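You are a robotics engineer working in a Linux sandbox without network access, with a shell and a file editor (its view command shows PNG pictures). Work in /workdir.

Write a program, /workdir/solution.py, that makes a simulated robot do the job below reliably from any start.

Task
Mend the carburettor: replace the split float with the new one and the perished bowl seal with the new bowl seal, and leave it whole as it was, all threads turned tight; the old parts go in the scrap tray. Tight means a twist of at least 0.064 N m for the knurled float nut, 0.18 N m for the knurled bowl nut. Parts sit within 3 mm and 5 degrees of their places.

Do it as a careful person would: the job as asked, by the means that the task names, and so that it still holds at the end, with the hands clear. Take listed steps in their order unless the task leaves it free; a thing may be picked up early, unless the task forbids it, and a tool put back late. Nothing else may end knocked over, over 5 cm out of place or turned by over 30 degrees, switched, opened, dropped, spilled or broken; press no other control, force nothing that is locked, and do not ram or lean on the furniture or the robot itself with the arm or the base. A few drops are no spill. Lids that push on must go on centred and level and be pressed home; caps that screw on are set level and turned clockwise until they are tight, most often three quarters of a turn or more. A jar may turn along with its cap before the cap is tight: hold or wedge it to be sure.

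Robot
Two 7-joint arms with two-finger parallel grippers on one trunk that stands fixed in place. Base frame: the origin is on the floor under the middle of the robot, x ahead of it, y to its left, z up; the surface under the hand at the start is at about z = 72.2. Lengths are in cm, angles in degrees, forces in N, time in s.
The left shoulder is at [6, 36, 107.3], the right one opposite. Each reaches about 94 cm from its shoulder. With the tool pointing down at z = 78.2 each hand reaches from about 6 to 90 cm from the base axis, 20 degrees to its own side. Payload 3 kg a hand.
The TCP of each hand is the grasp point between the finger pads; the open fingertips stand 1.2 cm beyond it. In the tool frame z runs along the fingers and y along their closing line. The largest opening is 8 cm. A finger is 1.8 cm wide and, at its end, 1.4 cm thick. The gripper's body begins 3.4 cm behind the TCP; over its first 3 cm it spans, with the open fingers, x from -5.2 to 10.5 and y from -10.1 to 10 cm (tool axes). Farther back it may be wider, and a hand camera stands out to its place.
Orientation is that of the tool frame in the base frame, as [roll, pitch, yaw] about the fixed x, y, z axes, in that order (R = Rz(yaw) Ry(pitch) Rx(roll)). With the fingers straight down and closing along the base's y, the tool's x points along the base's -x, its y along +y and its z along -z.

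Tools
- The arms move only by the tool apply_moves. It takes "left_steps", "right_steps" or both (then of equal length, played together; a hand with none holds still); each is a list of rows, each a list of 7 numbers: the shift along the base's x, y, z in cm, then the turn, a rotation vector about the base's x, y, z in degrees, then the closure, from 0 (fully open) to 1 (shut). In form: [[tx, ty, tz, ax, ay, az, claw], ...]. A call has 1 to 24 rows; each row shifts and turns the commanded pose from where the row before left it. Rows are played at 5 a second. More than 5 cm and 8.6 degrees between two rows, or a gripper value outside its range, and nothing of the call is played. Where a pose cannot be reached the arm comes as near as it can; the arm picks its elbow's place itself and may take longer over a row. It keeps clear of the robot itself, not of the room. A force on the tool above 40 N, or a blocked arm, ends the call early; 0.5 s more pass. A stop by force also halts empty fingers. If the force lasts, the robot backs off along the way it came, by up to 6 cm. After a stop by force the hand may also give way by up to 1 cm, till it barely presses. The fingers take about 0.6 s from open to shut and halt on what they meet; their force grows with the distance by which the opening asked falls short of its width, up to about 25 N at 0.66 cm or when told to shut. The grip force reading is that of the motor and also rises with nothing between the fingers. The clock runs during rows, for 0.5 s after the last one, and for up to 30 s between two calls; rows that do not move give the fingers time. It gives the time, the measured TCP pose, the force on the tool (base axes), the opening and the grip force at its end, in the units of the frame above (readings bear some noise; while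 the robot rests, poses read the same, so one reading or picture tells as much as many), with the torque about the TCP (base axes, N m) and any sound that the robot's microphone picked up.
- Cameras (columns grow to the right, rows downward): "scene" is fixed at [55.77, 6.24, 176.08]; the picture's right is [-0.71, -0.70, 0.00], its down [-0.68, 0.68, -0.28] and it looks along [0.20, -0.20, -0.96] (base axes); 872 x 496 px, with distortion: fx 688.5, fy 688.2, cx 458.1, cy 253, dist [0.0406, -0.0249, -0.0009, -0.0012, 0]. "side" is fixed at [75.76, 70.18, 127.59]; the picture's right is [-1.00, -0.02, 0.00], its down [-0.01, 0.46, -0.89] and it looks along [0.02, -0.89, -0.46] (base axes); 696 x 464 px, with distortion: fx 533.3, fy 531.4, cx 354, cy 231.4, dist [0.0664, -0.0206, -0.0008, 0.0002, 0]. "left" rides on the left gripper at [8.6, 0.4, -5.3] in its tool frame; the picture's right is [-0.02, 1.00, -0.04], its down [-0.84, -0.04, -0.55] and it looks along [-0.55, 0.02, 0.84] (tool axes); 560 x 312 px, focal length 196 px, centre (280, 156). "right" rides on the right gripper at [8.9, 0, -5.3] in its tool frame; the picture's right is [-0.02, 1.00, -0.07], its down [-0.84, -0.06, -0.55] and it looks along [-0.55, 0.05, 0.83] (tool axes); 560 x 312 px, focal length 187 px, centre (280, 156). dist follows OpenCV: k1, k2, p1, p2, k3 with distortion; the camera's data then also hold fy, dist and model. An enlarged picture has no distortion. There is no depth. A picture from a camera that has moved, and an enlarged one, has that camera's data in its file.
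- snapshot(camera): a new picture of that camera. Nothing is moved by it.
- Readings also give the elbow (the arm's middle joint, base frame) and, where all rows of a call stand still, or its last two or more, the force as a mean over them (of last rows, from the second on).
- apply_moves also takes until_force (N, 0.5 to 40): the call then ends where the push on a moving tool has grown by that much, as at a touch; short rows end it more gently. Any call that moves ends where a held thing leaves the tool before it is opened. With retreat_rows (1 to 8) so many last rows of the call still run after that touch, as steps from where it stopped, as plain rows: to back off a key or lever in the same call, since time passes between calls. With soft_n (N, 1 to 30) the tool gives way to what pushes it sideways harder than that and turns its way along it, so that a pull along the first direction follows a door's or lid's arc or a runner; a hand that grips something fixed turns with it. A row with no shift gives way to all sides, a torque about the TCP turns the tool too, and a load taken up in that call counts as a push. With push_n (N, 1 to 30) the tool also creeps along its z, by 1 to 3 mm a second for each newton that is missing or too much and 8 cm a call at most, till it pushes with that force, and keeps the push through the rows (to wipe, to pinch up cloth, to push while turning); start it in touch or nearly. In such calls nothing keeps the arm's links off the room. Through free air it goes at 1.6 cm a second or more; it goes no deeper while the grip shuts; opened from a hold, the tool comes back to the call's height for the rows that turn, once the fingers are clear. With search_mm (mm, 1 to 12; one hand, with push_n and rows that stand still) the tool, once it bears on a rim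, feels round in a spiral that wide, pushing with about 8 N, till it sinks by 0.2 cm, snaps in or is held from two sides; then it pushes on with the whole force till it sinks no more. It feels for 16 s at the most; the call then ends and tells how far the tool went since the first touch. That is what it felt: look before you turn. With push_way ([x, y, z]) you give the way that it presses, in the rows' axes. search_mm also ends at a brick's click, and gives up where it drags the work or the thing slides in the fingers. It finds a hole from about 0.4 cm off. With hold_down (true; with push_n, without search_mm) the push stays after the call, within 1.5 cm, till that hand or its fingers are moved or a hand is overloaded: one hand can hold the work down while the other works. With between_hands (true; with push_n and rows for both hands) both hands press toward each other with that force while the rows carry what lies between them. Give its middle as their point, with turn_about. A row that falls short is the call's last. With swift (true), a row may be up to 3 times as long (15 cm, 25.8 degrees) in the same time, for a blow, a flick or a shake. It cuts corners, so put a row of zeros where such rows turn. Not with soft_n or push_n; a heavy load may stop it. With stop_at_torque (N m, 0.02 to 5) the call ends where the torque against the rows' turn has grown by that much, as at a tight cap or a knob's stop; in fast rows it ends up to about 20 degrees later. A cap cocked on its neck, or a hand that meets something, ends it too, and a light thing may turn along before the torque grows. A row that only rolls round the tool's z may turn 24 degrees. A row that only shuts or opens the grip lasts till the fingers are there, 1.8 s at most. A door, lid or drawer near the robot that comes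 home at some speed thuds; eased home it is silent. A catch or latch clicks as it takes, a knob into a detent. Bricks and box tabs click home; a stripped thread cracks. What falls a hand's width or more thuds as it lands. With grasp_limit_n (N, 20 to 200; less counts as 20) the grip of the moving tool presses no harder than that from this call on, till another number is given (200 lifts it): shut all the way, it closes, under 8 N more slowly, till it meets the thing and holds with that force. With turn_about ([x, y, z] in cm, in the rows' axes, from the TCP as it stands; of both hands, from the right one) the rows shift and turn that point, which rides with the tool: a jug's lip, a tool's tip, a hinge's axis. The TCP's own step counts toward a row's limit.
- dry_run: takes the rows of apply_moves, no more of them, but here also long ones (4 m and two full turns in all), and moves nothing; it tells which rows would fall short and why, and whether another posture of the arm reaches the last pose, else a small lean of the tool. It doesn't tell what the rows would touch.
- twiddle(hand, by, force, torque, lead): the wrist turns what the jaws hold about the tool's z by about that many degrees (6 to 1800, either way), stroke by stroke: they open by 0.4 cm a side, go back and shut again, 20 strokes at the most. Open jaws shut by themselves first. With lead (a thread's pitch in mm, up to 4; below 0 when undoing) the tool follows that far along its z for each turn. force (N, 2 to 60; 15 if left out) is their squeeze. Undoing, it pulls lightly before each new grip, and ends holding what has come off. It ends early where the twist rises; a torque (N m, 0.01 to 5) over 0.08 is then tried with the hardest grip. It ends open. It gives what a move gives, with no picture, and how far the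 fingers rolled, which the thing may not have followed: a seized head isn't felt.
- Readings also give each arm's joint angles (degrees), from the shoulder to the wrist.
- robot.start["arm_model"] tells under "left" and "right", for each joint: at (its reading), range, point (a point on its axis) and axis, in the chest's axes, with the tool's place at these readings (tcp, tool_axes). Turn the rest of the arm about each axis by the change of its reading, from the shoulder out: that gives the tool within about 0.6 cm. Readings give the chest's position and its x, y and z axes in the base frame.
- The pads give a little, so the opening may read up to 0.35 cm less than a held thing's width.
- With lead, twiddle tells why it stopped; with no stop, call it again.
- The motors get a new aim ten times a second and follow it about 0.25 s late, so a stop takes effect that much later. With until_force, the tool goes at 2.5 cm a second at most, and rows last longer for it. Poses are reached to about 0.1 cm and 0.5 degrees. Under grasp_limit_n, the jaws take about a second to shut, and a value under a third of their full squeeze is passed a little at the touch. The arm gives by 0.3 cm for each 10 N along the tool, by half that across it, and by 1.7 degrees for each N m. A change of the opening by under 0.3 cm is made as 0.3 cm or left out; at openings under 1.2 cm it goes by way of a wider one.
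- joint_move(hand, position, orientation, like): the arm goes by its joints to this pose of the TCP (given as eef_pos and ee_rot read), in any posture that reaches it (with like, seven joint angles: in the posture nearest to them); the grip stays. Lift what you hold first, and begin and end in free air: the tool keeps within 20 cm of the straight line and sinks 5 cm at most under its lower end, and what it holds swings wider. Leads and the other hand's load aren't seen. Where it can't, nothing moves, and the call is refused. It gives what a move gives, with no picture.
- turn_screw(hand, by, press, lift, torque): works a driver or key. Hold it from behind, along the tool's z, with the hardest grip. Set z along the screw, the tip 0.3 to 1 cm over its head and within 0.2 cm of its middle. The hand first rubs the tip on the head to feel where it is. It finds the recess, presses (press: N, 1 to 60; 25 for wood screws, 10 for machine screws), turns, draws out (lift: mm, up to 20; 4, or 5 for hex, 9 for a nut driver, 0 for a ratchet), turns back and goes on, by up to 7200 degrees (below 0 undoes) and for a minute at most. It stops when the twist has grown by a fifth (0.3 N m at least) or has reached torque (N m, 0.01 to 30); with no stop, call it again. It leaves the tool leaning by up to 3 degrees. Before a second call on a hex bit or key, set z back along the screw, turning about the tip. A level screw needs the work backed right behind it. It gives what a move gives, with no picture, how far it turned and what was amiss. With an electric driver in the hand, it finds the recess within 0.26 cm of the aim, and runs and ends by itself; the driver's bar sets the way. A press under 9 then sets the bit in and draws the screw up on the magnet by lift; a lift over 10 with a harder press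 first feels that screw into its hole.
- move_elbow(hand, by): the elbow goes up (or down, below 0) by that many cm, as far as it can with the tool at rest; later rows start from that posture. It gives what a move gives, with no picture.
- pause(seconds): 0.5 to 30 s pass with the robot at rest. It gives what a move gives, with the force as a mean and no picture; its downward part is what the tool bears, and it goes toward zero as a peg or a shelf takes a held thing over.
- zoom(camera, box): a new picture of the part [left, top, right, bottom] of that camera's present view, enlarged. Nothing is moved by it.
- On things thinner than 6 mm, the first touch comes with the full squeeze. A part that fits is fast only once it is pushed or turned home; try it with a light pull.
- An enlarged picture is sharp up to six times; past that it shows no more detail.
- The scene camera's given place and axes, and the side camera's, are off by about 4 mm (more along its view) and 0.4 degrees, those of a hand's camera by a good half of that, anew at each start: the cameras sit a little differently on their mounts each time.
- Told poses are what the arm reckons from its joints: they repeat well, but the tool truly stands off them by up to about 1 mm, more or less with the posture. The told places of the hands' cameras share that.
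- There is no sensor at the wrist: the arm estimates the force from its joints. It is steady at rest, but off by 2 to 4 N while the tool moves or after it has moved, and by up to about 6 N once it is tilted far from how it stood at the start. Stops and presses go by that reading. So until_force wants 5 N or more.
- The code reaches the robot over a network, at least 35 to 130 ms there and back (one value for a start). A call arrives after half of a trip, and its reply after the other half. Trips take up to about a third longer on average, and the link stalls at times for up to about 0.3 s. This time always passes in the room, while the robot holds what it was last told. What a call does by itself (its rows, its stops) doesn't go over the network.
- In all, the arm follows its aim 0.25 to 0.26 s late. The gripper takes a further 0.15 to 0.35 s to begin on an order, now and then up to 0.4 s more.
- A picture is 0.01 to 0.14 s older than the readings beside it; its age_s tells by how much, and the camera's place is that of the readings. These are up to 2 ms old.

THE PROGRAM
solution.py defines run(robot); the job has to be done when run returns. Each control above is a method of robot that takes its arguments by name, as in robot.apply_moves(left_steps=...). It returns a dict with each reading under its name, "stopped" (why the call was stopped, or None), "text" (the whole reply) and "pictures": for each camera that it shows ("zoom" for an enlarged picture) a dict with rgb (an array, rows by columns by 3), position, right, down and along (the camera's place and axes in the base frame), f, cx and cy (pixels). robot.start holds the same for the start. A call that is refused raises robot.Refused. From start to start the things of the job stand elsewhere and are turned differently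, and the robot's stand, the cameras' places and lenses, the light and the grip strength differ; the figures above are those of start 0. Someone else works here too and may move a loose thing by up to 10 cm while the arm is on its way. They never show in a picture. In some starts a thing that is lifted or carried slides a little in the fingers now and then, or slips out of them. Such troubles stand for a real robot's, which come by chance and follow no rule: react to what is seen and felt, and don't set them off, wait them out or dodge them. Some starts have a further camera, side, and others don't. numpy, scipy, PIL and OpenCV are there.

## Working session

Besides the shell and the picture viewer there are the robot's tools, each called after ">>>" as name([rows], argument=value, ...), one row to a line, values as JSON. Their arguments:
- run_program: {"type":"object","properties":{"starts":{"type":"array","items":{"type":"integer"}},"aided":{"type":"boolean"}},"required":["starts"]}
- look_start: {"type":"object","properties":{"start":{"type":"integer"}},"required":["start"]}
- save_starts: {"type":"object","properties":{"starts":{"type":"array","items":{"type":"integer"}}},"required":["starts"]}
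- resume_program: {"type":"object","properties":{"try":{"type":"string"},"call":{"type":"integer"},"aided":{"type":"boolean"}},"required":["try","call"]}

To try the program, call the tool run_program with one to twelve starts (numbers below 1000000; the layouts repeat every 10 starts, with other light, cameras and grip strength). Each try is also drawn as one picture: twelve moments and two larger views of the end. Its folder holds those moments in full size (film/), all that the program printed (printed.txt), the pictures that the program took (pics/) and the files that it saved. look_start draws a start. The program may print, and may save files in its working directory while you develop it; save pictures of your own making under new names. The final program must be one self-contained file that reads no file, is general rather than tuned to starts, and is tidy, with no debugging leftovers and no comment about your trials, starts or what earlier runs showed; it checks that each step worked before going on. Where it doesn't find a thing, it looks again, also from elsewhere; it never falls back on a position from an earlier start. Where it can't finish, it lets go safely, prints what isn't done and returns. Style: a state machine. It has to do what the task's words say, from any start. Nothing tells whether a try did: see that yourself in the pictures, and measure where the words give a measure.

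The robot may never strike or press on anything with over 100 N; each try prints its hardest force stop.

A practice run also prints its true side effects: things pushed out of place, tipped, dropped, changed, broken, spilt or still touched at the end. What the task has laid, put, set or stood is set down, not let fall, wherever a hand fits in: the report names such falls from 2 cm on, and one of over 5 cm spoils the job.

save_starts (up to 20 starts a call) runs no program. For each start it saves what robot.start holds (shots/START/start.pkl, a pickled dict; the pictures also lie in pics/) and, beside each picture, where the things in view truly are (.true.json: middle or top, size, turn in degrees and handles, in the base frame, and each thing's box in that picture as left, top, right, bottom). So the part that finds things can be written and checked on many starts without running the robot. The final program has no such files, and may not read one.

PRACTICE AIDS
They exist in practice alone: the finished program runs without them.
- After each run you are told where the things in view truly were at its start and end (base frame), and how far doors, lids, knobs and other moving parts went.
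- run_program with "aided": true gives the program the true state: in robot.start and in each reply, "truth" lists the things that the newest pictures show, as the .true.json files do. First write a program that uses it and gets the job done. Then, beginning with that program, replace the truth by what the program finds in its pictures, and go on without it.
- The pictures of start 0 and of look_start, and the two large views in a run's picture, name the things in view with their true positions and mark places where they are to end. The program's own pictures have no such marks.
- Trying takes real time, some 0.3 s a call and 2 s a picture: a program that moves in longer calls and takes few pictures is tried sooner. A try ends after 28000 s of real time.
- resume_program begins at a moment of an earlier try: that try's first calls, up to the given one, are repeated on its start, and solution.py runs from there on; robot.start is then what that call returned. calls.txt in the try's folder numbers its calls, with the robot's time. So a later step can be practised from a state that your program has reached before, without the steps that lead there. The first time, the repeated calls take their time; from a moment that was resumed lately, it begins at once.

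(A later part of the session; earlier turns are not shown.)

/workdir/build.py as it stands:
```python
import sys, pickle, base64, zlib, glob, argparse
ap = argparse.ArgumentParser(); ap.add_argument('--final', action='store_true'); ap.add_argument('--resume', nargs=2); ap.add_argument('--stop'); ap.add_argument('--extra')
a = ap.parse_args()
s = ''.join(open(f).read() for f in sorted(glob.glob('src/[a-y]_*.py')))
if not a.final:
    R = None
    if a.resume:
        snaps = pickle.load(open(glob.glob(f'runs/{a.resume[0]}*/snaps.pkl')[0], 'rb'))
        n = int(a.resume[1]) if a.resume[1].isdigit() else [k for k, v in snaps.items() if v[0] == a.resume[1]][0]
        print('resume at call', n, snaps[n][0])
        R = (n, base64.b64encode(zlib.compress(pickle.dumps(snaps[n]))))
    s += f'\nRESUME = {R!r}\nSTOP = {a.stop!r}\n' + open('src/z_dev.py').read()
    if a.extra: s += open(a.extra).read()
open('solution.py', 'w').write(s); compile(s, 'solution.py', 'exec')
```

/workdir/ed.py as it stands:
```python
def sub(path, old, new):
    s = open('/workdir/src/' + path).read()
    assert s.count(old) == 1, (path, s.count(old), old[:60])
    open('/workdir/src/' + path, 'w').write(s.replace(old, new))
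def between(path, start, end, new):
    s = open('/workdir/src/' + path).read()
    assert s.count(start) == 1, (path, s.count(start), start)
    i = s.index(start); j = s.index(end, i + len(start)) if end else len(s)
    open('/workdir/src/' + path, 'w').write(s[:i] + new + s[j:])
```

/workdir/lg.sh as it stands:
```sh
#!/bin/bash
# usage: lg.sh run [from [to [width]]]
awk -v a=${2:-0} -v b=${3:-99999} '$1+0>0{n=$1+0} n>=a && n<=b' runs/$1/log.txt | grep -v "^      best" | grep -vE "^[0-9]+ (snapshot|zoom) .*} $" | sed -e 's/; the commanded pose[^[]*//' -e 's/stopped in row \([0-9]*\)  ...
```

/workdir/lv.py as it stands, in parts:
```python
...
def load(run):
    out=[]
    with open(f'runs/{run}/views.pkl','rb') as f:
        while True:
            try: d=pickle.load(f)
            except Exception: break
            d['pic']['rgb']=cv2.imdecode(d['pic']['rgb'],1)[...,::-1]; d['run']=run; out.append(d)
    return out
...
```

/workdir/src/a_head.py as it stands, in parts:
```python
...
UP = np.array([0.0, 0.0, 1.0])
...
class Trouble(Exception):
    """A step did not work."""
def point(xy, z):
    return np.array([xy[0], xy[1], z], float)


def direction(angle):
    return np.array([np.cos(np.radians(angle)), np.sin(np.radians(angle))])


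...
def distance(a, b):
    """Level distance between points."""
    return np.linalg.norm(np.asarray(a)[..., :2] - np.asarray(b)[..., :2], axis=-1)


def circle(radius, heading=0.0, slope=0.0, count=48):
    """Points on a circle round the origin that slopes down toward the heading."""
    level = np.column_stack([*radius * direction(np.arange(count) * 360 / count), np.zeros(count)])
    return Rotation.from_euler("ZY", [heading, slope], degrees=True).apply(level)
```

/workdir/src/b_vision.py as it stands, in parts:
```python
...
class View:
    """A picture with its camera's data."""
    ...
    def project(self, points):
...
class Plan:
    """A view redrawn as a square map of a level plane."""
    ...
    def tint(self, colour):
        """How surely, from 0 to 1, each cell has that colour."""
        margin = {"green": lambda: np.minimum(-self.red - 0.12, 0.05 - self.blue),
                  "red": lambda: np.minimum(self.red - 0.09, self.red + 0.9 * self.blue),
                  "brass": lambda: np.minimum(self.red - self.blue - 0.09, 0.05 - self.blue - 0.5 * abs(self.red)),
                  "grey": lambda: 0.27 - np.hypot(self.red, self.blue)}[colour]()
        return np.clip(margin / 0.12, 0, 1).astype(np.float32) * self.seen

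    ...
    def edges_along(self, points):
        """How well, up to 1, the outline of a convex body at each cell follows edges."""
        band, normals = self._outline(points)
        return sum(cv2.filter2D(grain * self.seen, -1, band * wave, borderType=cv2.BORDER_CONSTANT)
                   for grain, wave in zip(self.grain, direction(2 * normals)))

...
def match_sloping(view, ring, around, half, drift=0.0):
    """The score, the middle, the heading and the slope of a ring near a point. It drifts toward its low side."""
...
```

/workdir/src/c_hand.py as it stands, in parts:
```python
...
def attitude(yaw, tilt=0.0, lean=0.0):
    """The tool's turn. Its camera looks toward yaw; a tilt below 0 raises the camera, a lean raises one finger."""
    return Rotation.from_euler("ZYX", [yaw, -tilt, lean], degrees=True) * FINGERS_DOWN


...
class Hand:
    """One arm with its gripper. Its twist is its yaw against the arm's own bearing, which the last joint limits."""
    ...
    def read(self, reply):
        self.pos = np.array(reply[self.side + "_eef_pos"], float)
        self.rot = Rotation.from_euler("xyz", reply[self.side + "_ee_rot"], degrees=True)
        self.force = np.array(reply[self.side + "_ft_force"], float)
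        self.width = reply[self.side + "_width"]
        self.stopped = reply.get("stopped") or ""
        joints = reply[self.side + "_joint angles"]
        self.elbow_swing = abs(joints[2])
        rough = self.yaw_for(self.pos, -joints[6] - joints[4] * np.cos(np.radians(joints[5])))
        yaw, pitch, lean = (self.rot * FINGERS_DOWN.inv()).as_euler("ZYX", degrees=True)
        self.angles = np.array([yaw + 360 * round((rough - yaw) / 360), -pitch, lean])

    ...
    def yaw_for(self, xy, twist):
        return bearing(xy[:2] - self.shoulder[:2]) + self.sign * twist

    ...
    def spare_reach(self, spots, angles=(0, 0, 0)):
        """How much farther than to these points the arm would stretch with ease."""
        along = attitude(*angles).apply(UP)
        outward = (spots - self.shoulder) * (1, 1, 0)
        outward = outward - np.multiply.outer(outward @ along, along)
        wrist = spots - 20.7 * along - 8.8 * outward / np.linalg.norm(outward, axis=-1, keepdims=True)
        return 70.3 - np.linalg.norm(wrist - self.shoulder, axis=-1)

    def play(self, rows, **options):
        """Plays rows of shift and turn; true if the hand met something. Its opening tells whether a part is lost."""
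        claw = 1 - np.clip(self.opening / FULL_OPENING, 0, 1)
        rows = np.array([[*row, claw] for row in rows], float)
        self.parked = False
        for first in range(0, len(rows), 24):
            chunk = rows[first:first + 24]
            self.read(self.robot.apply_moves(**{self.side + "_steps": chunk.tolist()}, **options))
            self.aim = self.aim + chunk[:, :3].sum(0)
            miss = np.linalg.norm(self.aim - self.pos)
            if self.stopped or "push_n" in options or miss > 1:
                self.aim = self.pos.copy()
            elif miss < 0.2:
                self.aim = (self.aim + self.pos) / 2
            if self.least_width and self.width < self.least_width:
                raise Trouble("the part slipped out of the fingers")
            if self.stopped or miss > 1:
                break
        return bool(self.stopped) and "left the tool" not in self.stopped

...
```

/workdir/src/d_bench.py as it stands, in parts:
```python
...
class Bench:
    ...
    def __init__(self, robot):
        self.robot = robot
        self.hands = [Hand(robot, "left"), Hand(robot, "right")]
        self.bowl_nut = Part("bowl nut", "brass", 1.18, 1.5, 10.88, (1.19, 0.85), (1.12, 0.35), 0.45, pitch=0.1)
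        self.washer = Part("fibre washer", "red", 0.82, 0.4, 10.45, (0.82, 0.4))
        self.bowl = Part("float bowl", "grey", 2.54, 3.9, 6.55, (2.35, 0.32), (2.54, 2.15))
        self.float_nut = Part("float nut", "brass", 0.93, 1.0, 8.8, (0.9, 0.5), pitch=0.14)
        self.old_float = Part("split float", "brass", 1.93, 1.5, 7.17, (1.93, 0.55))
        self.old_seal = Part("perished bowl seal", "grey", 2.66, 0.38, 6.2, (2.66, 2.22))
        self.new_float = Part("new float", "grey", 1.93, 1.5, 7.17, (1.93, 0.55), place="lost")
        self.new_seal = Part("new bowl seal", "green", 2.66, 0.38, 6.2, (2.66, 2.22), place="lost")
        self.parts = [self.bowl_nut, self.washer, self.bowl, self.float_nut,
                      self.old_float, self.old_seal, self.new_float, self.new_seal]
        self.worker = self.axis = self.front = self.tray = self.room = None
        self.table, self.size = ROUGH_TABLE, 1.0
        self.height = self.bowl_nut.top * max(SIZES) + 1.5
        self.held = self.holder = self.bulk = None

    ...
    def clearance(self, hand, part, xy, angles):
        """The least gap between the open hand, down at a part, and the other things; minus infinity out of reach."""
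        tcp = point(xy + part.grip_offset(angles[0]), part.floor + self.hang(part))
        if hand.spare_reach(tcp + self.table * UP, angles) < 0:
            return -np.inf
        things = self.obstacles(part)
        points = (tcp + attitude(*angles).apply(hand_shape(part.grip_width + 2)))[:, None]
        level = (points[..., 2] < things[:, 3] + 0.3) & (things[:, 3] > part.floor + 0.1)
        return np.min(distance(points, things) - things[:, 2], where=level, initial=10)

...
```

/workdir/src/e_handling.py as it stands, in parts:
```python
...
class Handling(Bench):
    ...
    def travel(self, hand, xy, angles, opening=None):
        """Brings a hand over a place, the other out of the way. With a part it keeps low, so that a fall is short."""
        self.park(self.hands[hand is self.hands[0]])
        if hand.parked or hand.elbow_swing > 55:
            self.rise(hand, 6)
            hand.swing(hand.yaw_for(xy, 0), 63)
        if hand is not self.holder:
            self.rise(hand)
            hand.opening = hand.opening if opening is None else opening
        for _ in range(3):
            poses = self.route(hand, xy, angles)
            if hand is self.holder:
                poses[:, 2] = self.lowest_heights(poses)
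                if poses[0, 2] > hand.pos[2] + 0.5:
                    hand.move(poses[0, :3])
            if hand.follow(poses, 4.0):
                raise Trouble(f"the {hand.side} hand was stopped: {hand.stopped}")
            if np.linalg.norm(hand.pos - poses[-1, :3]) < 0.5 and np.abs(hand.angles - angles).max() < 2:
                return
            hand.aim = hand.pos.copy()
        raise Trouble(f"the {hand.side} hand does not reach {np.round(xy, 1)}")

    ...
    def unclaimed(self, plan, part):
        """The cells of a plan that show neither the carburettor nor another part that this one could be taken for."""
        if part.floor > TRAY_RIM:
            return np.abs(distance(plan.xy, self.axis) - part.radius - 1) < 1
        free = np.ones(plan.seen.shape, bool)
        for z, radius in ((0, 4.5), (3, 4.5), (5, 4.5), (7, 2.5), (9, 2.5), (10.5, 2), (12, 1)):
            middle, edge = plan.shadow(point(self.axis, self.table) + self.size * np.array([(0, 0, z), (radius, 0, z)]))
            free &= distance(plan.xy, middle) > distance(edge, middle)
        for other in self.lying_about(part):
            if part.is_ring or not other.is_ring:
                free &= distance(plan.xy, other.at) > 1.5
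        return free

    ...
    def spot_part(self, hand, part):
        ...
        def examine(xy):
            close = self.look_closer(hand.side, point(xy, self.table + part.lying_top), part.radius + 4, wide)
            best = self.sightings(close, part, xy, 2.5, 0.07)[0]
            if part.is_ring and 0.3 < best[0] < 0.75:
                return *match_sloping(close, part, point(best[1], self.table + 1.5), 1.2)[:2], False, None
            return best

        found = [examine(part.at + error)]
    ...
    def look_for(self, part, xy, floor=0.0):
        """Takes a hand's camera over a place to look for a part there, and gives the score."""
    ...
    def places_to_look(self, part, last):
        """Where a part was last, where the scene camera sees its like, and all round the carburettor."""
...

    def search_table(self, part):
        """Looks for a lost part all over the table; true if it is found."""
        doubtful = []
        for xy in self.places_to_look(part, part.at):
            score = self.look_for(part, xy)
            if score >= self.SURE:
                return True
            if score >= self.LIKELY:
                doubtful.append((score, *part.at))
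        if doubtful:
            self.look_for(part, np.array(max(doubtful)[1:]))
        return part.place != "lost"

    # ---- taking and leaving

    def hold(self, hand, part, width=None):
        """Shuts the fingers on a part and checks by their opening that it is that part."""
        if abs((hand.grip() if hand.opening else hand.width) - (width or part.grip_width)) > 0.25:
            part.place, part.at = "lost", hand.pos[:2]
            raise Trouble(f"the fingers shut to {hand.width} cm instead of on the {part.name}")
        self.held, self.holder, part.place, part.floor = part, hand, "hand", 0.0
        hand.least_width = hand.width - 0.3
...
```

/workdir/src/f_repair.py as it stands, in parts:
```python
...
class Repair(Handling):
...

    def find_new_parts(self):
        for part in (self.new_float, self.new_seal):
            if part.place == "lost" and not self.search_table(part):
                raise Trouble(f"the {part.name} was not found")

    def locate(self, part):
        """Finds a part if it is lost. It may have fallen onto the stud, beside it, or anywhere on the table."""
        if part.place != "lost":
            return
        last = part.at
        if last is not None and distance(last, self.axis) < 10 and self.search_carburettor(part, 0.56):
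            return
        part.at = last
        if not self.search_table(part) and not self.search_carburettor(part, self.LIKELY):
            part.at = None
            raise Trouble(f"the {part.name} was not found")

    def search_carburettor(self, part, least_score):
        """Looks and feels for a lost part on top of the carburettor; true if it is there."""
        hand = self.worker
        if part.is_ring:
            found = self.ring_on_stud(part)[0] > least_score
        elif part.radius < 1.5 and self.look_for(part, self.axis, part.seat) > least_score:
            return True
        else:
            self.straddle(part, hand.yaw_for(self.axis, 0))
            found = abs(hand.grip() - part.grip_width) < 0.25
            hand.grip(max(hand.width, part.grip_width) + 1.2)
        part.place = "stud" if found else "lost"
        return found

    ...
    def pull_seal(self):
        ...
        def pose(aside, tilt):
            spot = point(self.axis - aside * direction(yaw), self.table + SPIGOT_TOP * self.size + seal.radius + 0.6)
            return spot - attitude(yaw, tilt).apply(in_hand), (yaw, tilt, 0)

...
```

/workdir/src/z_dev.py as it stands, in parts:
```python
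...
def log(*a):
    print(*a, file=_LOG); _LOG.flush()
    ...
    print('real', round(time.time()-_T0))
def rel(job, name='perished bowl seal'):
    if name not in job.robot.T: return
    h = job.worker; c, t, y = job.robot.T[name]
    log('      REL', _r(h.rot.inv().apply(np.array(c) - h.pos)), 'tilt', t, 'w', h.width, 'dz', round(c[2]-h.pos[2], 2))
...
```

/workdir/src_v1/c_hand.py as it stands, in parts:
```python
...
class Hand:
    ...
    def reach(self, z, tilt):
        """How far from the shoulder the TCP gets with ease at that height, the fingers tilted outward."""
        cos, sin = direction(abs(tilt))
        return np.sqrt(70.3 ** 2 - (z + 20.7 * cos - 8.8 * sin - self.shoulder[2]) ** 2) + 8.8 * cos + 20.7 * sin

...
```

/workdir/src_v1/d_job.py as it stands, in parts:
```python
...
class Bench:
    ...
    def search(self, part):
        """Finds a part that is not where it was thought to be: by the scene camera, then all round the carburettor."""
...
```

```bash
cd /workdir && ./lg.sh 044_start2 700 760 220 | head -90; cat x4.py; cat ed.py
```

```text
700 move<rise<recover L n2 d[-0,0,3.96] o1.4  p [73.97,10.91,89.94] a [-91.2,50.2,-0.1] F [0.3,0.5,1] w 1.44   [OS [72.9,9.4,79.1] t47 y144]
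701 move<rise<travel L n3 d[0.02,-0,6.02] o1.4  p [73.93,10.91,96.04] a [-91.2,50.2,-0.1] F [3,-0.6,0.4] w 1.44  
702 swing<travel<ring_on_stud L n1 d[0,0,0] o8.0 {'position': [63.32941951223042,9.878406281570538,105.3],'orientation': [180,0,155.50407824063612],'like': [24.4959217593639,16.200000000000003,0,100.9,0,62,0]} p [63.28,9
703 travel<ring_on_stud<search_carburettor L n24 d[8.22,-3.72,-15.38] o8.0  p [71.54,6.16,89.96] a [-126.5,-35,-0.5] F [-3.2,0,0.8] w 7.95  
  RING 0.52 [72.76,9.51] (180,47)
706 travel<look_for<search_table L n19 d[2.43,4.76,0.01] o8.0  p [73.97,10.93,89.94] a [-20.3,0.2,0.2] F [-2.3,0.5,-1.9] w 7.95  
  SPOT OS 0.17 lost [73.95,10.92] floor 0.0  None
711 move<rise<park L n3 d[0.01,0,6.02] o8.0  p [73.91,10.9,95.93] a [-20.4,0.2,0.3] F [-1.8,0.1,-0.5] w 7.95  
712 swing<park<park_all L n1 d[0,0,0] o8.0 {'position': [40.468271355427284,42.07768621834256,105.3],'orientation': [-180,0,-170],'like': [-10,-34.2,0,154.1,0,62,0]} p [40.41,42.08,105.36] a [10.1,0.2,0.1] F [-2.2,0.6,0.
717 swing<travel<look_for R n1 d[0,0,0] o8.0 {'position': [66.94491960725954,-20.040151189166203,105.3],'orientation': [-180,0,-165.32529239374162],'like': [14.674707606258357,16.200000000000003,0,100.9,0,62,0]} p [66.92
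718 travel<look_for<search_table R n6 d[5.24,1.48,-15.33] o8.0  p [72.14,-18.65,90] a [15,0.2,0] F [0.7,0.4,0.9] w 8.01  
  RING 0.84 [71.91,-17.39] (0,0)
  SPOT OS 0.84 table [71.91,-17.39] floor 0.0  None
721 travel<approach<pick R n10 d[-2.82,1.47,-0.01] o2.5  p [69.42,-17.12,89.86] a [85.5,-0.3,0.2] F [0.9,-0.3,-0.7] w 2.49  
  SPOT OS 0.28 table [71.91,-17.39] floor 0.0  None
726 move<pick<shift R n7 d[-0.05,-0.04,-12.84] o2.5  p [69.3,-17.12,77.12] a [85.5,-0.3,0.1] F [-0.8,0.1,0.4] w 2.49  
727 feel<lower<lower R n12 d[0.01,-0.04,-2.92] o2.5 uf5.0 p [69.3,-17.17,74.25] a [85.5,-0.3,0.1] F [0.1,-0.8,1.4] w 2.49  
728 feel<lower<pick R n10 d[0.01,-0.01,-1.44] o2.5 uf5.0 p [69.33,-17.18,74.01] a [85.5,-0.3,0.1] F [-0.4,-0.6,1.1] w 2.49 r5 TOUCH[NS [73,-16.9,72.5] t0 y-98]
729 feel<lower<pick R n9 d[-0,-0.01,-1.23] o2.5 uf5.0 p [69.35,-17.18,74.01] a [85.5,-0.3,0.1] F [-1,-1,0.8] w 2.49 r3 TOUCH
730 grip<hold<pick R n1 d[0,0,0] o0.0  p [69.35,-17.18,74.01] a [85.5,-0.3,0.1] F [-0.6,-1.1,0.8] w 0.0   [NS [72.9,-16.9,72.5] t0 y-98]
!!!!! TROUBLE the fingers shut to 0.0 cm instead of on the OS 730
731 feel<recover<cyc R n8 d[0,0,3] o0.0 uf20 p [69.28,-17.15,76.98] a [85.5,-0.3,0.1] F [-1,-0.5,0.6] w 0.0  
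732 move<rise<recover R n6 d[-0.03,0.02,12.98] o0.0  p [69.23,-17.16,90] a [85.5,-0.3,0.1] F [-0.4,0.3,0.1] w 0.0  
733 travel<look_for<search_table R n9 d[0.09,-0.02,-0.01] o8.0  p [69.37,-17.15,89.96] a [16.4,0.3,-0] F [-0.2,0.4,0.1] w 7.95  
  RING 0.83 [71.8,-17.36] (0,0)
  SPOT OS 0.83 table [71.8,-17.36] floor 0.0  None
736 travel<approach<pick R n9 d[-0.14,-0.01,0.01] o2.5  p [69.21,-17.19,89.98] a [86.3,-0.1,-0] F [0.3,-0.6,0.1] w 2.52  
  SPOT OS 0.27 table [71.8,-17.36] floor 0.0  None
741 move<pick<shift R n7 d[0.01,0.01,-12.9] o2.5  p [69.22,-17.15,77.1] a [86,-0,0] F [-0.9,-1.8,0.3] w 2.52  
742 feel<lower<lower R n12 d[0,-0.01,-2.91] o2.5 uf5.0 p [69.21,-17.19,74.26] a [86,-0,0] F [0.3,-0.7,1.4] w 2.52  
743 feel<lower<pick R n10 d[0.01,0.01,-1.44] o2.5 uf5.0 p [69.26,-17.19,74.01] a [86,0.1,-0.3] F [0.1,-0.7,1.5] w 2.52 r5 TOUCH
744 feel<lower<pick R n9 d[-0.04,0.02,-1.23] o2.5 uf5.0 p [69.23,-17.21,74.01] a [86,-0.1,-0.1] F [-0.1,-0.6,2] w 2.49 r3 TOUCH
745 grip<hold<pick R n1 d[0,0,0] o0.0  p [69.23,-17.21,74.01] a [86,-0.1,-0.1] F [0.3,-0.7,1.9] w 0.0  
!!!!! TROUBLE the fingers shut to 0.0 cm instead of on the OS 745
746 feel<recover<cyc R n8 d[0,0,3] o0.0 uf20 p [69.2,-17.21,77.02] a [86,-0.1,-0.1] F [-0.8,-0.4,-1] w 0.0  
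747 move<rise<recover R n6 d[-0.02,0,12.97] o0.0  p [69.16,-17.22,89.98] a [86,-0.1,-0.1] F [-0.5,-0.7,-1.5] w 0.0  
748 travel<look_for<search_table R n9 d[0.05,0,0] o8.0  p [69.27,-17.23,89.98] a [16.6,0.1,0.3] F [-1.6,-1.3,-0.1] w 7.98  
  RING 0.84 [71.78,-17.31] (0,0)
  SPOT OS 0.84 table [71.78,-17.31] floor 0.0  None
751 travel<approach<pick R n9 d[-0.05,0.1,0] o2.5  p [69.24,-17.06,90] a [86.1,-0.3,-0.2] F [-0.3,-1.5,1.1] w 2.52  
  SPOT OS 0.28 table [71.78,-17.31] floor 0.0  None
756 move<pick<shift R n7 d[-0.02,-0.03,-12.91] o2.5  p [69.18,-17.01,77.12] a [86,-0.3,-0.2] F [0.6,-1.2,1.2] w 2.52  
757 feel<lower<lower R n12 d[0.01,-0.06,-2.92] o2.5 uf5.0 p [69.18,-17.1,74.23] a [85.9,-0.2,-0.2] F [0.2,0.2,-0.2] w 2.52  
758 feel<lower<pick R n10 d[0.01,-0.01,-1.42] o2.5 uf5.0 p [69.23,-17.11,73.99] a [85.9,-0.2,-0.2] F [-0.1,1.1,0.7] w 2.52 r5 TOUCH
759 feel<lower<pick R n9 d[-0.03,-0.01,-1.21] o2.5 uf5.0 p [69.26,-17.05,74] a [85.9,-0.2,-0.2] F [-0.3,0.8,1] w 2.52 r3 TOUCH
760 grip<hold<pick R n1 d[0,0,0] o0.0  p [69.26,-17.05,74] a [85.9,-0.2,-0.2] F [0.1,0.5,0.4] w 0.0  
!!!!! TROUBLE the fingers shut to 0.0 cm instead of on the OS 760

# slip injection: while a part is held and moving, open the claw for a moment
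import random
RATE = 1/45.0   # per second of holding
_rng = random.Random(); _seen = Counter(); ONLY = None; LIMIT = 1
def inject(p, name, kw):
    job = p.job
    if name != 'apply_moves' or not job or not job.held or 'push_n' in kw: return None
    key = job.holder.side + '_steps'
    if key not in kw: return None
    rows = np.array(kw[key])
    if not np.abs(rows[:, :6]).sum() or (ONLY and job.held.name not in ONLY): return None
    who = [f.function for f in inspect.stack(0)]
    if 'is_on_thread' in who or 'roll' in who or _seen[_STATE[0]] >= LIMIT: return None
    for i in range(len(rows)):
        if _rng.random() < RATE*0.25:
            _seen[_STATE[0]] += 1
            if i:
                rep = p._r.apply_moves(**{**kw, key: rows[:i].tolist()})
                if rep['stopped']: return rep
                p.n += 1
            rest = rows[i:i+4].copy(); rest[:, 6] = 1 - min(8, job.holder.width + (3.3 if job.held.is_ring and 1 < job.holder.width < 4 else 0.5))/8
            rep = p._r.apply_moves(**{**kw, key: rest.tolist()}); p.n += 1
            log('   INJECT', job.held.name, 'row', i, who[2:7]); print('INJECT', job.held.name, round(rep[job.holder.side+'_eef_pos'][2]-job.table, 1), round(float(distance(rep[job.holder.side+'_eef_pos'], job.axis)), 1), end=' | ')
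            return p._r.apply_moves(**{key: [[0]*6+[1]]})
    return None
def sub(path, old, new):
    s = open('/workdir/src/' + path).read()
    assert s.count(old) == 1, (path, s.count(old), old[:60])
    open('/workdir/src/' + path, 'w').write(s.replace(old, new))
def between(path, start, end, new):
    s = open('/workdir/src/' + path).read()
    assert s.count(start) == 1, (path, s.count(start), start)
    i = s.index(start); j = s.index(end, i + len(start)) if end else len(s)
    open('/workdir/src/' + path, 'w').write(s[:i] + new + s[j:])
```

```bash
cd /workdir && cat lv.py | head -30; cat > an3.py <<'EOF'
import re, glob, numpy as np
exec(open('src/a_head.py').read()+open('src/b_vision.py').read()+open('src/c_hand.py').read())
rows=[]
for f in glob.glob('runs/04[2-4]*/log.txt'):
    for l in open(f):
        m=re.search(r' ([LR]) n\d+ .* p (\[.*?\]) a (\[.*?\]) F .* q (\[.*?\])',l)
        if m: rows.append((m[1],*[np.array(eval(m[i])) for i in (2,3,4)]))
print(len(rows))
H={}
for s,sg in (('L',-1),('R',1)):
    h=Hand.__new__(Hand); h.sign=sg; h.shoulder=np.array([6,-36*sg,107.3]); H[s]=h
D=[]
for s,p,a,q in rows:
    h=H[s]; sp=h.spare_reach(p,a); al=attitude(*a).apply(UP); d=direction(h.yaw_for(p,0))
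    D.append((sp,np.degrees(np.arcsin(al[:2]@d)),np.degrees(np.arcsin(al[:2]@[-d[1],d[0]])),p[2],*q))
D=np.array(D)
ok=(abs(D[:,6])<25)&(abs(D[:,2])<6)&(abs(D[:,8])<30)
for zlo,zhi in((72,80),(80,86),(86,97)):
  for lo in range(-4,32,4):
    k=ok&(D[:,0]>=lo)&(D[:,0]<lo+4)&(D[:,3]>zlo)&(D[:,3]<zhi)
    if k.sum(): print(zlo,lo,k.sum(),'forearm lean',np.round(np.percentile(D[k,9]+D[k,1],[5,50,95])))
print('q5 percentiles',np.percentile(abs(D[:,8]),[50,90,99,99.9]))
k=abs(D[:,8])>110
print(k.sum()); print(np.round(D[k][::max(1,k.sum()//15)]))
EOF
python3 an3.py
```

```text
import pickle,cv2,numpy as np
def load(run):
    out=[]
    with open(f'runs/{run}/views.pkl','rb') as f:
        while True:
            try: d=pickle.load(f)
            except Exception: break
            d['pic']['rgb']=cv2.imdecode(d['pic']['rgb'],1)[...,::-1]; d['run']=run; out.append(d)
    return out
def sheet(ims,cols,w,labels=None,name='v/a.png'):
    h=int(w*ims[0].shape[0]/ims[0].shape[1]); rows=-(-len(ims)//cols); S=np.zeros((rows*h,cols*w,3),np.uint8)
    for i,im in enumerate(ims):
        t=cv2.resize(np.ascontiguousarray(im[...,::-1]),(w,h),interpolation=cv2.INTER_AREA)
        if labels: cv2.putText(t,str(labels[i]),(3,13),0,0.45,(0,0,255),1)
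        S[i//cols*h:(i//cols+1)*h,i%cols*w:(i%cols+1)*w]=t
    cv2.imwrite(name,S)
4158
72 0 29 forearm lean [48. 52. 54.]
72 4 43 forearm lean [41. 42. 48.]
72 8 76 forearm lean [34. 39. 43.]
72 12 37 forearm lean [28. 33. 37.]
72 16 182 forearm lean [25. 26. 29.]
72 20 281 forearm lean [ 6.  7. 23.]
72 24 123 forearm lean [14. 15. 18.]
72 28 39 forearm lean [17. 18. 20.]
80 0 95 forearm lean [58. 60. 61.]
80 4 53 forearm lean [50. 52. 55.]
80 8 262 forearm lean [41. 43. 47.]
80 12 64 forearm lean [37. 38. 41.]
80 16 151 forearm lean [31. 32. 33.]
86 0 80 forearm lean [61. 63. 68.]
86 4 35 forearm lean [54. 56. 60.]
86 8 136 forearm lean [47. 49. 55.]
86 12 51 forearm lean [42. 46. 49.]
86 16 136 forearm lean [36. 40. 42.]
86 20 2 forearm lean [39. 40. 42.]
86 24 43 forearm lean [21. 21. 38.]
86 28 17 forearm lean [35. 35. 36.]
q5 percentiles [ 18.  67. 161. 162.]
309
[[  34.   40.   -0.   80.  -49.   36.   44.  132. -151.   20.  -54.]
 [  31.   40.    0.   75.  -36.   40.   33.  128. -161.   23.  -41.]
 [  31.   40.   -0.   74.  -64.   60.   53.  131. -151.   35.  -76.]
 [  38.   40.   -0.   90.  -37.   15.   35.  131. -149.    4.  -41.]
 [  33.   40.   -0.   77.  -68.   59.   58.  134. -146.   35.  -81.]
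 [  31.   40.    0.   74.  -64.   60.   54.  131. -150.   35.  -76.]
 [  32.   40.    1.   77.  -36.   36.   33.  129. -159.   22.  -40.]
 [  33.   40.    0.   77.  -68.   58.   58.  134. -146.   35.  -80.]
 [  33.   40.    0.   77.  -45.   40.   41.  130. -155.   23.  -50.]
 [  31.   40.   -0.   74.  -64.   60.   53.  131. -151.   34.  -77.]
 [  31.   40.   -0.   74.  -66.   62.   55.  132. -150.   36.  -79.]
 [  17.   39.   -6.   91.   17.   55.  -50.   79. -115.  -30.  -32.]
 [  16.   34.   -6.   91.    2.   53.  -24.   63. -160.  -33.    2.]
 [  33.   40.   -0.   90.  -23.   21.   29.  124. -136.    3.  -56.]
 [  27.   40.   -0.   74.  -42.   56.   46.  121. -148.   28.  -70.]
 [  27.   40.   -0.   74.  -42.   56.   46.  121. -149.   28.  -69.]]
```

```bash
cd /workdir && cat > an4.py <<'EOF'
import glob, numpy as np
from lv import *
exec(open('src/a_head.py').read()+open('src/b_vision.py').read())
from collections import defaultdict
S=defaultdict(list)
names={'perished bowl seal':(2.44,0.19),'new bowl seal':(2.44,0.19),'new float':(1.3,0.75),'float bowl':(1.5,1.95)}
for r in sorted(glob.glob('runs/04[12]*')):
    for d in load(r[5:]):
        if d['kind']!='zoom' or d['part'] not in names: continue
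        t=d['truth'].get(d['part'])
        if not t or t[1]>5 or t[0][2]>76: continue
        v=View(d['pic']); rad,dz=names[d['part']]
        c=np.array(t[0])+[0,0,dz]; px=v.project(c)
        if np.abs(px/v.size-0.5).max()>0.15: continue
        p=Plan(v,c,4,0.07)
        best=None
        if 'seal' in d['part']:
            sc=p.edges_along(circle(2.66*d['size']))+p.edges_along(circle(2.22*d['size']))
            s,xy=p.best(sc*(distance(p.xy,c)<0.7))
            if s<1: continue
        else: xy=c[:2]
        m=np.abs(distance(p.xy,xy)-rad*d['size'])<0.12
        S[d['part']].append((np.median(p.red[m]),np.median(p.blue[m]),p.tint('grey')[m].mean(),p.tint('green')[m].mean()))
for k,v in S.items():
    print(k,len(v)); print(np.round(np.percentile(v,[0,10,50,90,100],axis=0).T,2))
EOF
python3 an4.py
```

```text
float bowl 42
[[-0.04 -0.03 -0.    0.01  0.01]
 [-0.05 -0.02  0.    0.02  0.04]
 [ 1.    1.    1.    1.    1.  ]
 [ 0.    0.    0.    0.    0.  ]]
perished bowl seal 60
[[-0.02 -0.    0.01  0.02  0.04]
 [-0.03 -0.02  0.    0.01  0.02]
 [ 0.99  1.    1.    1.    1.  ]
 [ 0.    0.    0.    0.    0.  ]]
new bowl seal 22
[[-0.64 -0.61 -0.44 -0.23 -0.21]
 [-0.37 -0.28 -0.22 -0.13 -0.09]
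 [ 0.    0.    0.    0.13  0.21]
 [ 0.73  0.87  1.    1.    1.  ]]
new float 35
[[-0.06 -0.02  0.01  0.06  0.09]
 [-0.04 -0.01  0.03  0.07  0.11]
 [ 1.    1.    1.    1.    1.  ]
 [ 0.    0.    0.    0.    0.  ]]
```

```bash
cd /workdir && cp -r src src_v3 && cat > /tmp/p.py <<'EOF'
import sys; sys.path.insert(0,'/workdir')
from ed import *
sub('b_vision.py','0.27 - np.hypot','0.22 - np.hypot')
sub('c_hand.py','''        self.elbow_swing = abs(joints[2])
''','''        self.contorted = abs(joints[2]) > 55 or abs(joints[4]) > 110
''')
sub('c_hand.py','''    def play(self, rows''','''    def reaches(self, spot, angles):
        """Whether a pose is in easy reach. The fingers can point outward only as far as the forearm does."""
        spare = self.spare_reach(spot, angles)
        outward = attitude(*angles).apply(UP)[:2] @ direction(self.yaw_for(spot, 0))
        return spare > 0 and outward < max(0.25, 0.8 - 0.025 * spare)

    def play(self, rows''')
sub('d_bench.py','if hand.spare_reach(tcp + self.table * UP, angles) < 0:','if not hand.reaches(tcp + self.table * UP, angles):')
sub('e_handling.py','hand.parked or hand.elbow_swing > 55','hand.parked or hand.contorted')
sub('e_handling.py','''            if part.is_ring or not other.is_ring:
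                free &= distance(plan.xy, other.at) > 1.5
''','''            free &= distance(plan.xy, other.at) >= (3 * part.is_ring if other.is_ring else 1.5)
''')
sub('e_handling.py','''                return *match_sloping(close, part, point(best[1], self.table + 1.5), 1.2)[:2], False, None
            return best
''','''                score, xy, _, slope = match_sloping(close, part, point(best[1], self.table + 1.5), 1.2)
                if slope and score > best[0]:
                    return score, xy, False, None
            return best
''')
between('e_handling.py','    def search_table(self, part):','    # ---- taking and leaving','''    def search_table(self, part, last, least_score):
        """Looks for a lost part all over the table; true if it is found."""
        return any(self.look_for(part, xy) >= least_score for xy in self.places_to_look(part, last))

''')
between('f_repair.py','    def find_new_parts(self):','    def search_carburettor','''    def find_new_parts(self):
        self.locate(self.new_float)
        self.locate(self.new_seal)

    def locate(self, part):
        """Finds a part if it is lost. It may have fallen onto the stud, beside it, or anywhere on the table."""
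        if part.place != "lost":
            return
        last = part.at
        stud_is_open = all(other.place != "carburettor" for other in self.parts if other.seat > part.seat + 1)
        near = last is not None and distance(last, self.axis) < 10
        for least_score in (self.SURE, 0.53, self.LIKELY):
            if stud_is_open and near and self.search_carburettor(part, 0.15 + 0.66 * least_score):
                return
            if self.search_table(part, last, least_score):
                return
            near = True
        part.place, part.at = "lost", None
        raise Trouble(f"the {part.name} was not found")

''')
sub('f_repair.py','seal.radius + 0.6)','seal.radius + 0.28)')
EOF
python3 /tmp/p.py && grep -n "stud_is_open" src/f_repair.py
```

```text
99:        stud_is_open = all(other.place != "carburettor" for other in self.parts if other.seat > part.seat + 1)
102:            if stud_is_open and near and self.search_carburettor(part, 0.15 + 0.66 * least_score):
```

```bash
cd /workdir && cat > /tmp/p.py <<'EOF'
import sys; sys.path.insert(0,'/workdir')
from ed import *
between('f_repair.py','        last = part.at\n        stud_is_open','        part.place, part.at = "lost", None','''        last = part.at
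        near = last is not None and distance(last, self.axis) < 10
        for on_stud, on_table in ((0.56, self.SURE), (0.5, 0.53), (0.47, self.LIKELY)):
            if near and self.bowl_nut.place != "carburettor" and self.search_carburettor(part, on_stud):
                return
            if self.search_table(part, last, on_table):
                return
            near = True
''')
sub('f_repair.py','''        part.place = "stud" if found else "lost"
''','''        part.place, part.floor = "stud" if found else "lost", 0.0
''')
EOF
python3 /tmp/p.py && python3 build.py && echo ok
```

```text
ok
```

>>> run_program(starts=[20,21,22,23,24,25,26,27,28,29], aided=false)

```text
start 20: the program ran to its end; ended at 976 s after 489 calls; force stops 0; side effects: none; picture: runs/045_start20/film.png
truly, at the start (base frame, cm): new bowl seal middle [72.4, -37.3, 72.4], turned -91.0 degrees; new float middle [78.5, -31.0, 73.0], turned -96.0 degrees; float bowl middle [71.2, -14.6, 80.7], turned -105.0 degrees; knurled bowl nut middle [71.2, -14.6, 83.9], turned 50.0 degrees; perished bowl seal middle [71.2, -14.6, 78.6], turned -105.0 degrees; carb scrap top [88.2, 11.3, 72.6], turned -113.0 degrees; scrap tray middle [88.2, 11.3, 73.3], turned -113.0 degrees
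truly, at the end (base frame, cm): new bowl seal middle [71.2, -14.6, 78.6], turned -71.0 degrees; new float middle [71.2, -14.7, 80.1], turned 128.0 degrees; float bowl middle [71.1, -14.7, 80.7], turned -125.0 degrees; knurled bowl nut middle [71.2, -14.6, 83.8], turned 62.0 degrees; split float middle [85.3, 8.3, 73.3], turned -106.0 degrees; perished bowl seal middle [88.9, 14.0, 72.8], turned -71.0 degrees; carb scrap top [88.2, 11.3, 72.6], turned -113.0 degrees
The carburettor is mended, and the old parts are in the scrap tray.
real 1169

start 21: the program ran to its end; ended at 985 s after 495 calls; force stops 0; side effects: none; picture: runs/045_start21/film.png
truly, at the start (base frame, cm): new bowl seal middle [79.2, -23.8, 71.6], turned -63.0 degrees; new float middle [70.2, -28.8, 72.2], turned -82.0 degrees; float bowl middle [74.6, -3.4, 80.2], turned -95.0 degrees; knurled bowl nut middle [74.6, -3.4, 83.5], turned -95.0 degrees; perished bowl seal middle [74.6, -3.4, 78.0], turned -95.0 degrees; carb scrap top [84.7, 21.8, 71.8], turned -111.0 degrees
truly, at the end (base frame, cm): new bowl seal middle [74.7, -3.4, 78.0], turned -29.0 degrees; new float middle [74.7, -3.4, 79.6], turned -63.0 degrees; float bowl middle [74.7, -3.5, 80.3], turned -96.0 degrees; knurled bowl nut middle [74.6, -3.4, 83.5], turned -47.0 degrees; split float middle [82.4, 18.8, 72.6], turned -44.0 degrees; perished bowl seal middle [85.3, 25.4, 72.0], turned -139.0 degrees; carb scrap top [84.8, 21.8, 71.8], turned -111.0 degrees
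The carburettor is mended, and the old parts are in the scrap tray.
real 1138

start 22: the program ran to its end; ended at 933 s after 480 calls; force stops 0; side effects: none; picture: runs/045_start22/film.png
truly, at the start (base frame, cm): new bowl seal middle [72.9, -16.9, 72.5], turned -98.0 degrees; new float middle [75.3, 0.1, 73.1], turned -109.0 degrees; float bowl middle [73.9, 9.5, 81.3], turned -87.0 degrees; fibre washer middle [73.9, 9.5, 83.5], turned -87.0 degrees; knurled bowl nut middle [73.9, 9.5, 84.7], turned -17.0 degrees; perished bowl seal middle [73.9, 9.5, 79.0], turned -87.0 degrees; carb scrap top [81.5, 40.5, 72.8], turned -74.0 degrees
truly, at the end (base frame, cm): new bowl seal middle [73.9, 9.5, 79.0], turned -77.0 degrees; new float middle [74.0, 9.4, 80.6], turned -84.0 degrees; float bowl middle [74.0, 9.5, 81.3], turned 3.0 degrees; fibre washer middle [74.0, 9.5, 83.5], turned -131.0 degrees; knurled bowl nut middle [73.9, 9.5, 84.5], turned 166.0 degrees; split float middle [81.2, 36.8, 73.6], turned 130.0 degrees; perished bowl seal middle [80.0, 43.6, 73.0], turned 20.0 degrees; carb scrap top [81.5, 40.5, 72.8], turned -74.0 degrees
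The carburettor is mended, and the old parts are in the scrap tray.
real 1048

start 23: the program ran to its end; ended at 958 s after 486 calls; force stops 0; side effects: none; picture: runs/045_start23/film.png
truly, at the start (base frame, cm): new bowl seal middle [68.9, -19.8, 73.1], turned -70.0 degrees; new float middle [67.4, -6.0, 73.7], turned -85.0 degrees; float bowl middle [72.3, 8.7, 82.4], turned -88.0 degrees; knurled bowl nut middle [72.3, 8.7, 85.9], turned 173.0 degrees; perished bowl seal middle [72.3, 8.7, 80.0], turned -88.0 degrees; carb scrap top [78.9, 36.0, 73.2], turned -102.0 degrees
truly, at the end (base frame, cm): new bowl seal middle [72.3, 8.7, 80.0], turned -47.0 degrees; new float middle [72.4, 8.7, 81.7], turned -54.0 degrees; float bowl middle [72.3, 8.7, 82.4], turned -89.0 degrees; knurled bowl nut middle [72.3, 8.7, 85.8], turned 162.0 degrees; split float middle [76.7, 32.8, 74.1], turned 110.0 degrees; perished bowl seal middle [79.0, 39.8, 73.4], turned 40.0 degrees; carb scrap top [78.9, 35.9, 73.2], turned -102.0 degrees
The carburettor is mended, and the old parts are in the scrap tray.
real 1061

start 24: the program ran to its end; ended at 876 s after 450 calls; force stops 0; side effects: none; picture: runs/045_start24/film.png
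truly, at the start (base frame, cm): new bowl seal middle [73.2, -4.1, 72.9], turned -104.0 degrees; new float middle [78.4, 13.4, 73.5], turned -132.0 degrees; float bowl middle [72.4, 20.6, 81.8], turned -79.0 degrees; knurled bowl nut middle [72.4, 20.6, 85.1], turned 38.0 degrees; perished bowl seal middle [72.4, 20.6, 79.5], turned -79.0 degrees; carb scrap top [75.2, 51.0, 73.1], turned -67.0 degrees; scrap tray middle [75.2, 51.0, 73.7], turned -67.0 degrees
truly, at the end (base frame, cm): new bowl seal middle [72.4, 20.6, 79.5], turned -87.0 degrees; new float middle [72.5, 20.6, 81.1], turned -167.0 degrees; float bowl middle [72.4, 20.6, 81.8], turned -138.0 degrees; knurled bowl nut middle [72.4, 20.6, 85.1], turned -118.0 degrees; split float middle [74.4, 47.1, 73.9], turned 136.0 degrees; perished bowl seal middle [72.5, 53.8, 73.3], turned 16.0 degrees; carb scrap top [75.2, 51.0, 73.1], turned -67.0 degrees
The carburettor is mended, and the old parts are in the scrap tray.
real 1011

start 25: the program ran to its end; ended at 937 s after 472 calls; force stops 0; side effects: none; picture: runs/045_start25/film.png
truly, at the start (base frame, cm): new bowl seal middle [77.1, -29.1, 72.7], turned -109.0 degrees; new float middle [64.2, -29.9, 73.3], turned -91.0 degrees; float bowl middle [74.0, -7.5, 81.5], turned -99.0 degrees; knurled bowl nut middle [74.0, -7.5, 84.8], turned -99.0 degrees; perished bowl seal middle [74.0, -7.5, 79.3], turned -99.0 degrees; carb scrap top [88.2, 16.1, 72.9], turned -88.0 degrees; scrap tray middle [88.2, 16.1, 73.7], turned -88.0 degrees
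truly, at the end (base frame, cm): new bowl seal middle [74.0, -7.5, 79.3], turned -95.0 degrees; new float middle [74.0, -7.4, 80.9], turned -74.0 degrees; float bowl middle [74.0, -7.5, 81.5], turned -100.0 degrees; knurled bowl nut middle [74.0, -7.5, 84.8], turned 61.0 degrees; split float middle [86.2, 12.7, 73.8], turned -102.0 degrees; perished bowl seal middle [87.4, 20.2, 73.1], turned -59.0 degrees; carb scrap top [88.2, 16.1, 72.9], turned -88.0 degrees
The carburettor is mended, and the old parts are in the scrap tray.
real 1042

start 26: the program ran to its end; ended at 980 s after 484 calls; force stops 1, the hardest at 40 N; side effects: none; picture: runs/045_start26/film.png
truly, at the start (base frame, cm): new bowl seal middle [70.4, -26.7, 73.0], turned -88.0 degrees; new float middle [78.1, -20.3, 73.6], turned -144.0 degrees; float bowl middle [74.8, -0.8, 82.1], turned -95.0 degrees; fibre washer middle [74.8, -0.8, 84.4], turned -95.0 degrees; knurled bowl nut middle [74.8, -0.8, 85.6], turned 88.0 degrees; perished bowl seal middle [74.8, -0.8, 79.7], turned -95.0 degrees; carb scrap top [85.9, 28.4, 73.1], turned -92.0 degrees; scrap tray middle [85.9, 28.4, 73.8], turned -92.0 degrees
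truly, at the end (base frame, cm): new bowl seal middle [74.9, -0.8, 79.7], turned -70.0 degrees; new float middle [74.8, -0.8, 81.4], turned -130.0 degrees; float bowl middle [74.8, -0.8, 82.1], turned -96.0 degrees; fibre washer middle [74.8, -0.8, 84.4], turned -92.0 degrees; knurled bowl nut middle [74.8, -0.8, 85.4], turned -147.0 degrees; split float middle [83.5, 24.9, 74.0], turned -40.0 degrees; perished bowl seal middle [84.7, 31.8, 73.3], turned -55.0 degrees; carb scrap top [85.9, 28.4, 73.1], turned -92.0 degrees
154 Trouble in 'take off the float nut': the right hand was stopped: stopped in row 12 (right hand): the force on the tool passed its limit at 40 N (the readings are from after the stop); the commanded pose is now the measured one
The carburettor is mended, and the old parts are in the scrap tray.
real 1102

start 27: the program ran to its end; ended at 917 s after 478 calls; force stops 0; side effects: none; picture: runs/045_start27/film.png
truly, at the start (base frame, cm): new bowl seal middle [73.5, -24.8, 73.2], turned -85.0 degrees; new float middle [65.0, -23.9, 73.8], turned -87.0 degrees; float bowl middle [72.6, -8.5, 82.5], turned -99.0 degrees; fibre washer middle [72.6, -8.5, 85.0], turned -99.0 degrees; knurled bowl nut middle [72.6, -8.5, 86.1], turned 164.0 degrees; perished bowl seal middle [72.6, -8.5, 80.1], turned -99.0 degrees; carb scrap top [87.3, 18.7, 73.3], turned -83.0 degrees
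truly, at the end (base frame, cm): new bowl seal middle [72.7, -8.4, 80.1], turned -102.0 degrees; new float middle [72.7, -8.5, 81.8], turned -176.0 degrees; float bowl middle [72.6, -8.5, 82.5], turned -99.0 degrees; fibre washer middle [72.6, -8.5, 85.0], turned -97.0 degrees; knurled bowl nut middle [72.6, -8.5, 86.0], turned -12.0 degrees; split float middle [85.6, 15.7, 74.2], turned -36.0 degrees; perished bowl seal middle [86.2, 22.9, 73.5], turned -109.0 degrees; carb scrap top [87.3, 18.7, 73.3], turned -83.0 degrees
The carburettor is mended, and the old parts are in the scrap tray.
real 1027

start 28: the program ran to its end; ended at 1011 s after 512 calls; force stops 0; side effects: none; picture: runs/045_start28/film.png
truly, at the start (base frame, cm): new bowl seal middle [68.2, -29.1, 71.7], turned -69.0 degrees; new float middle [84.3, -12.5, 72.3], turned -110.0 degrees; float bowl middle [73.8, 0.5, 80.6], turned -94.0 degrees; fibre washer middle [73.8, 0.5, 82.9], turned -94.0 degrees; knurled bowl nut middle [73.8, 0.5, 83.9], turned -94.0 degrees; perished bowl seal middle [73.8, 0.5, 78.3], turned -94.0 degrees; carb scrap top [84.0, 27.1, 71.9], turned -103.0 degrees
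truly, at the end (base frame, cm): new bowl seal middle [73.9, 0.5, 78.3], turned -42.0 degrees; new float middle [73.9, 0.5, 79.9], turned -39.0 degrees; float bowl middle [73.7, 0.5, 80.6], turned -94.0 degrees; fibre washer middle [73.8, 0.5, 82.9], turned -95.0 degrees; knurled bowl nut middle [73.8, 0.5, 83.9], turned 44.0 degrees; split float middle [81.5, 23.5, 72.7], turned 99.0 degrees; perished bowl seal middle [83.7, 30.0, 72.1], turned 94.0 degrees; carb scrap top [84.0, 27.1, 71.9], turned -103.0 degrees
220 Trouble in 'scrap the perished seal': the fingers shut to 0.0 cm instead of on the perished bowl seal
The carburettor is mended, and the old parts are in the scrap tray.
real 1165

start 29: the program ran to its end; ended at 873 s after 460 calls; force stops 0; side effects: none; picture: runs/045_start29/film.png
truly, at the start (base frame, cm): new bowl seal middle [80.2, -4.8, 71.2], turned -112.0 degrees; new float middle [70.8, -2.6, 71.8], turned -96.0 degrees; float bowl middle [73.7, 13.8, 80.0], turned -84.0 degrees; fibre washer middle [73.7, 13.8, 82.3], turned -84.0 degrees; knurled bowl nut middle [73.7, 13.8, 83.4], turned -76.0 degrees; perished bowl seal middle [73.7, 13.8, 77.7], turned -84.0 degrees; carb scrap top [81.6, 43.8, 71.4], turned -90.0 degrees
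truly, at the end (base frame, cm): new bowl seal middle [73.7, 13.8, 77.7], turned -73.0 degrees; new float middle [73.8, 13.7, 79.4], turned -63.0 degrees; float bowl middle [73.8, 13.7, 80.0], turned -14.0 degrees; fibre washer middle [73.8, 13.8, 82.3], turned -85.0 degrees; knurled bowl nut middle [73.7, 13.8, 83.3], turned -179.0 degrees; split float middle [80.2, 39.8, 72.2], turned 115.0 degrees; perished bowl seal middle [80.9, 46.8, 71.6], turned -117.0 degrees; carb scrap top [81.6, 43.8, 71.4], turned -90.0 degrees
The carburettor is mended, and the old parts are in the scrap tray.
real 998
```

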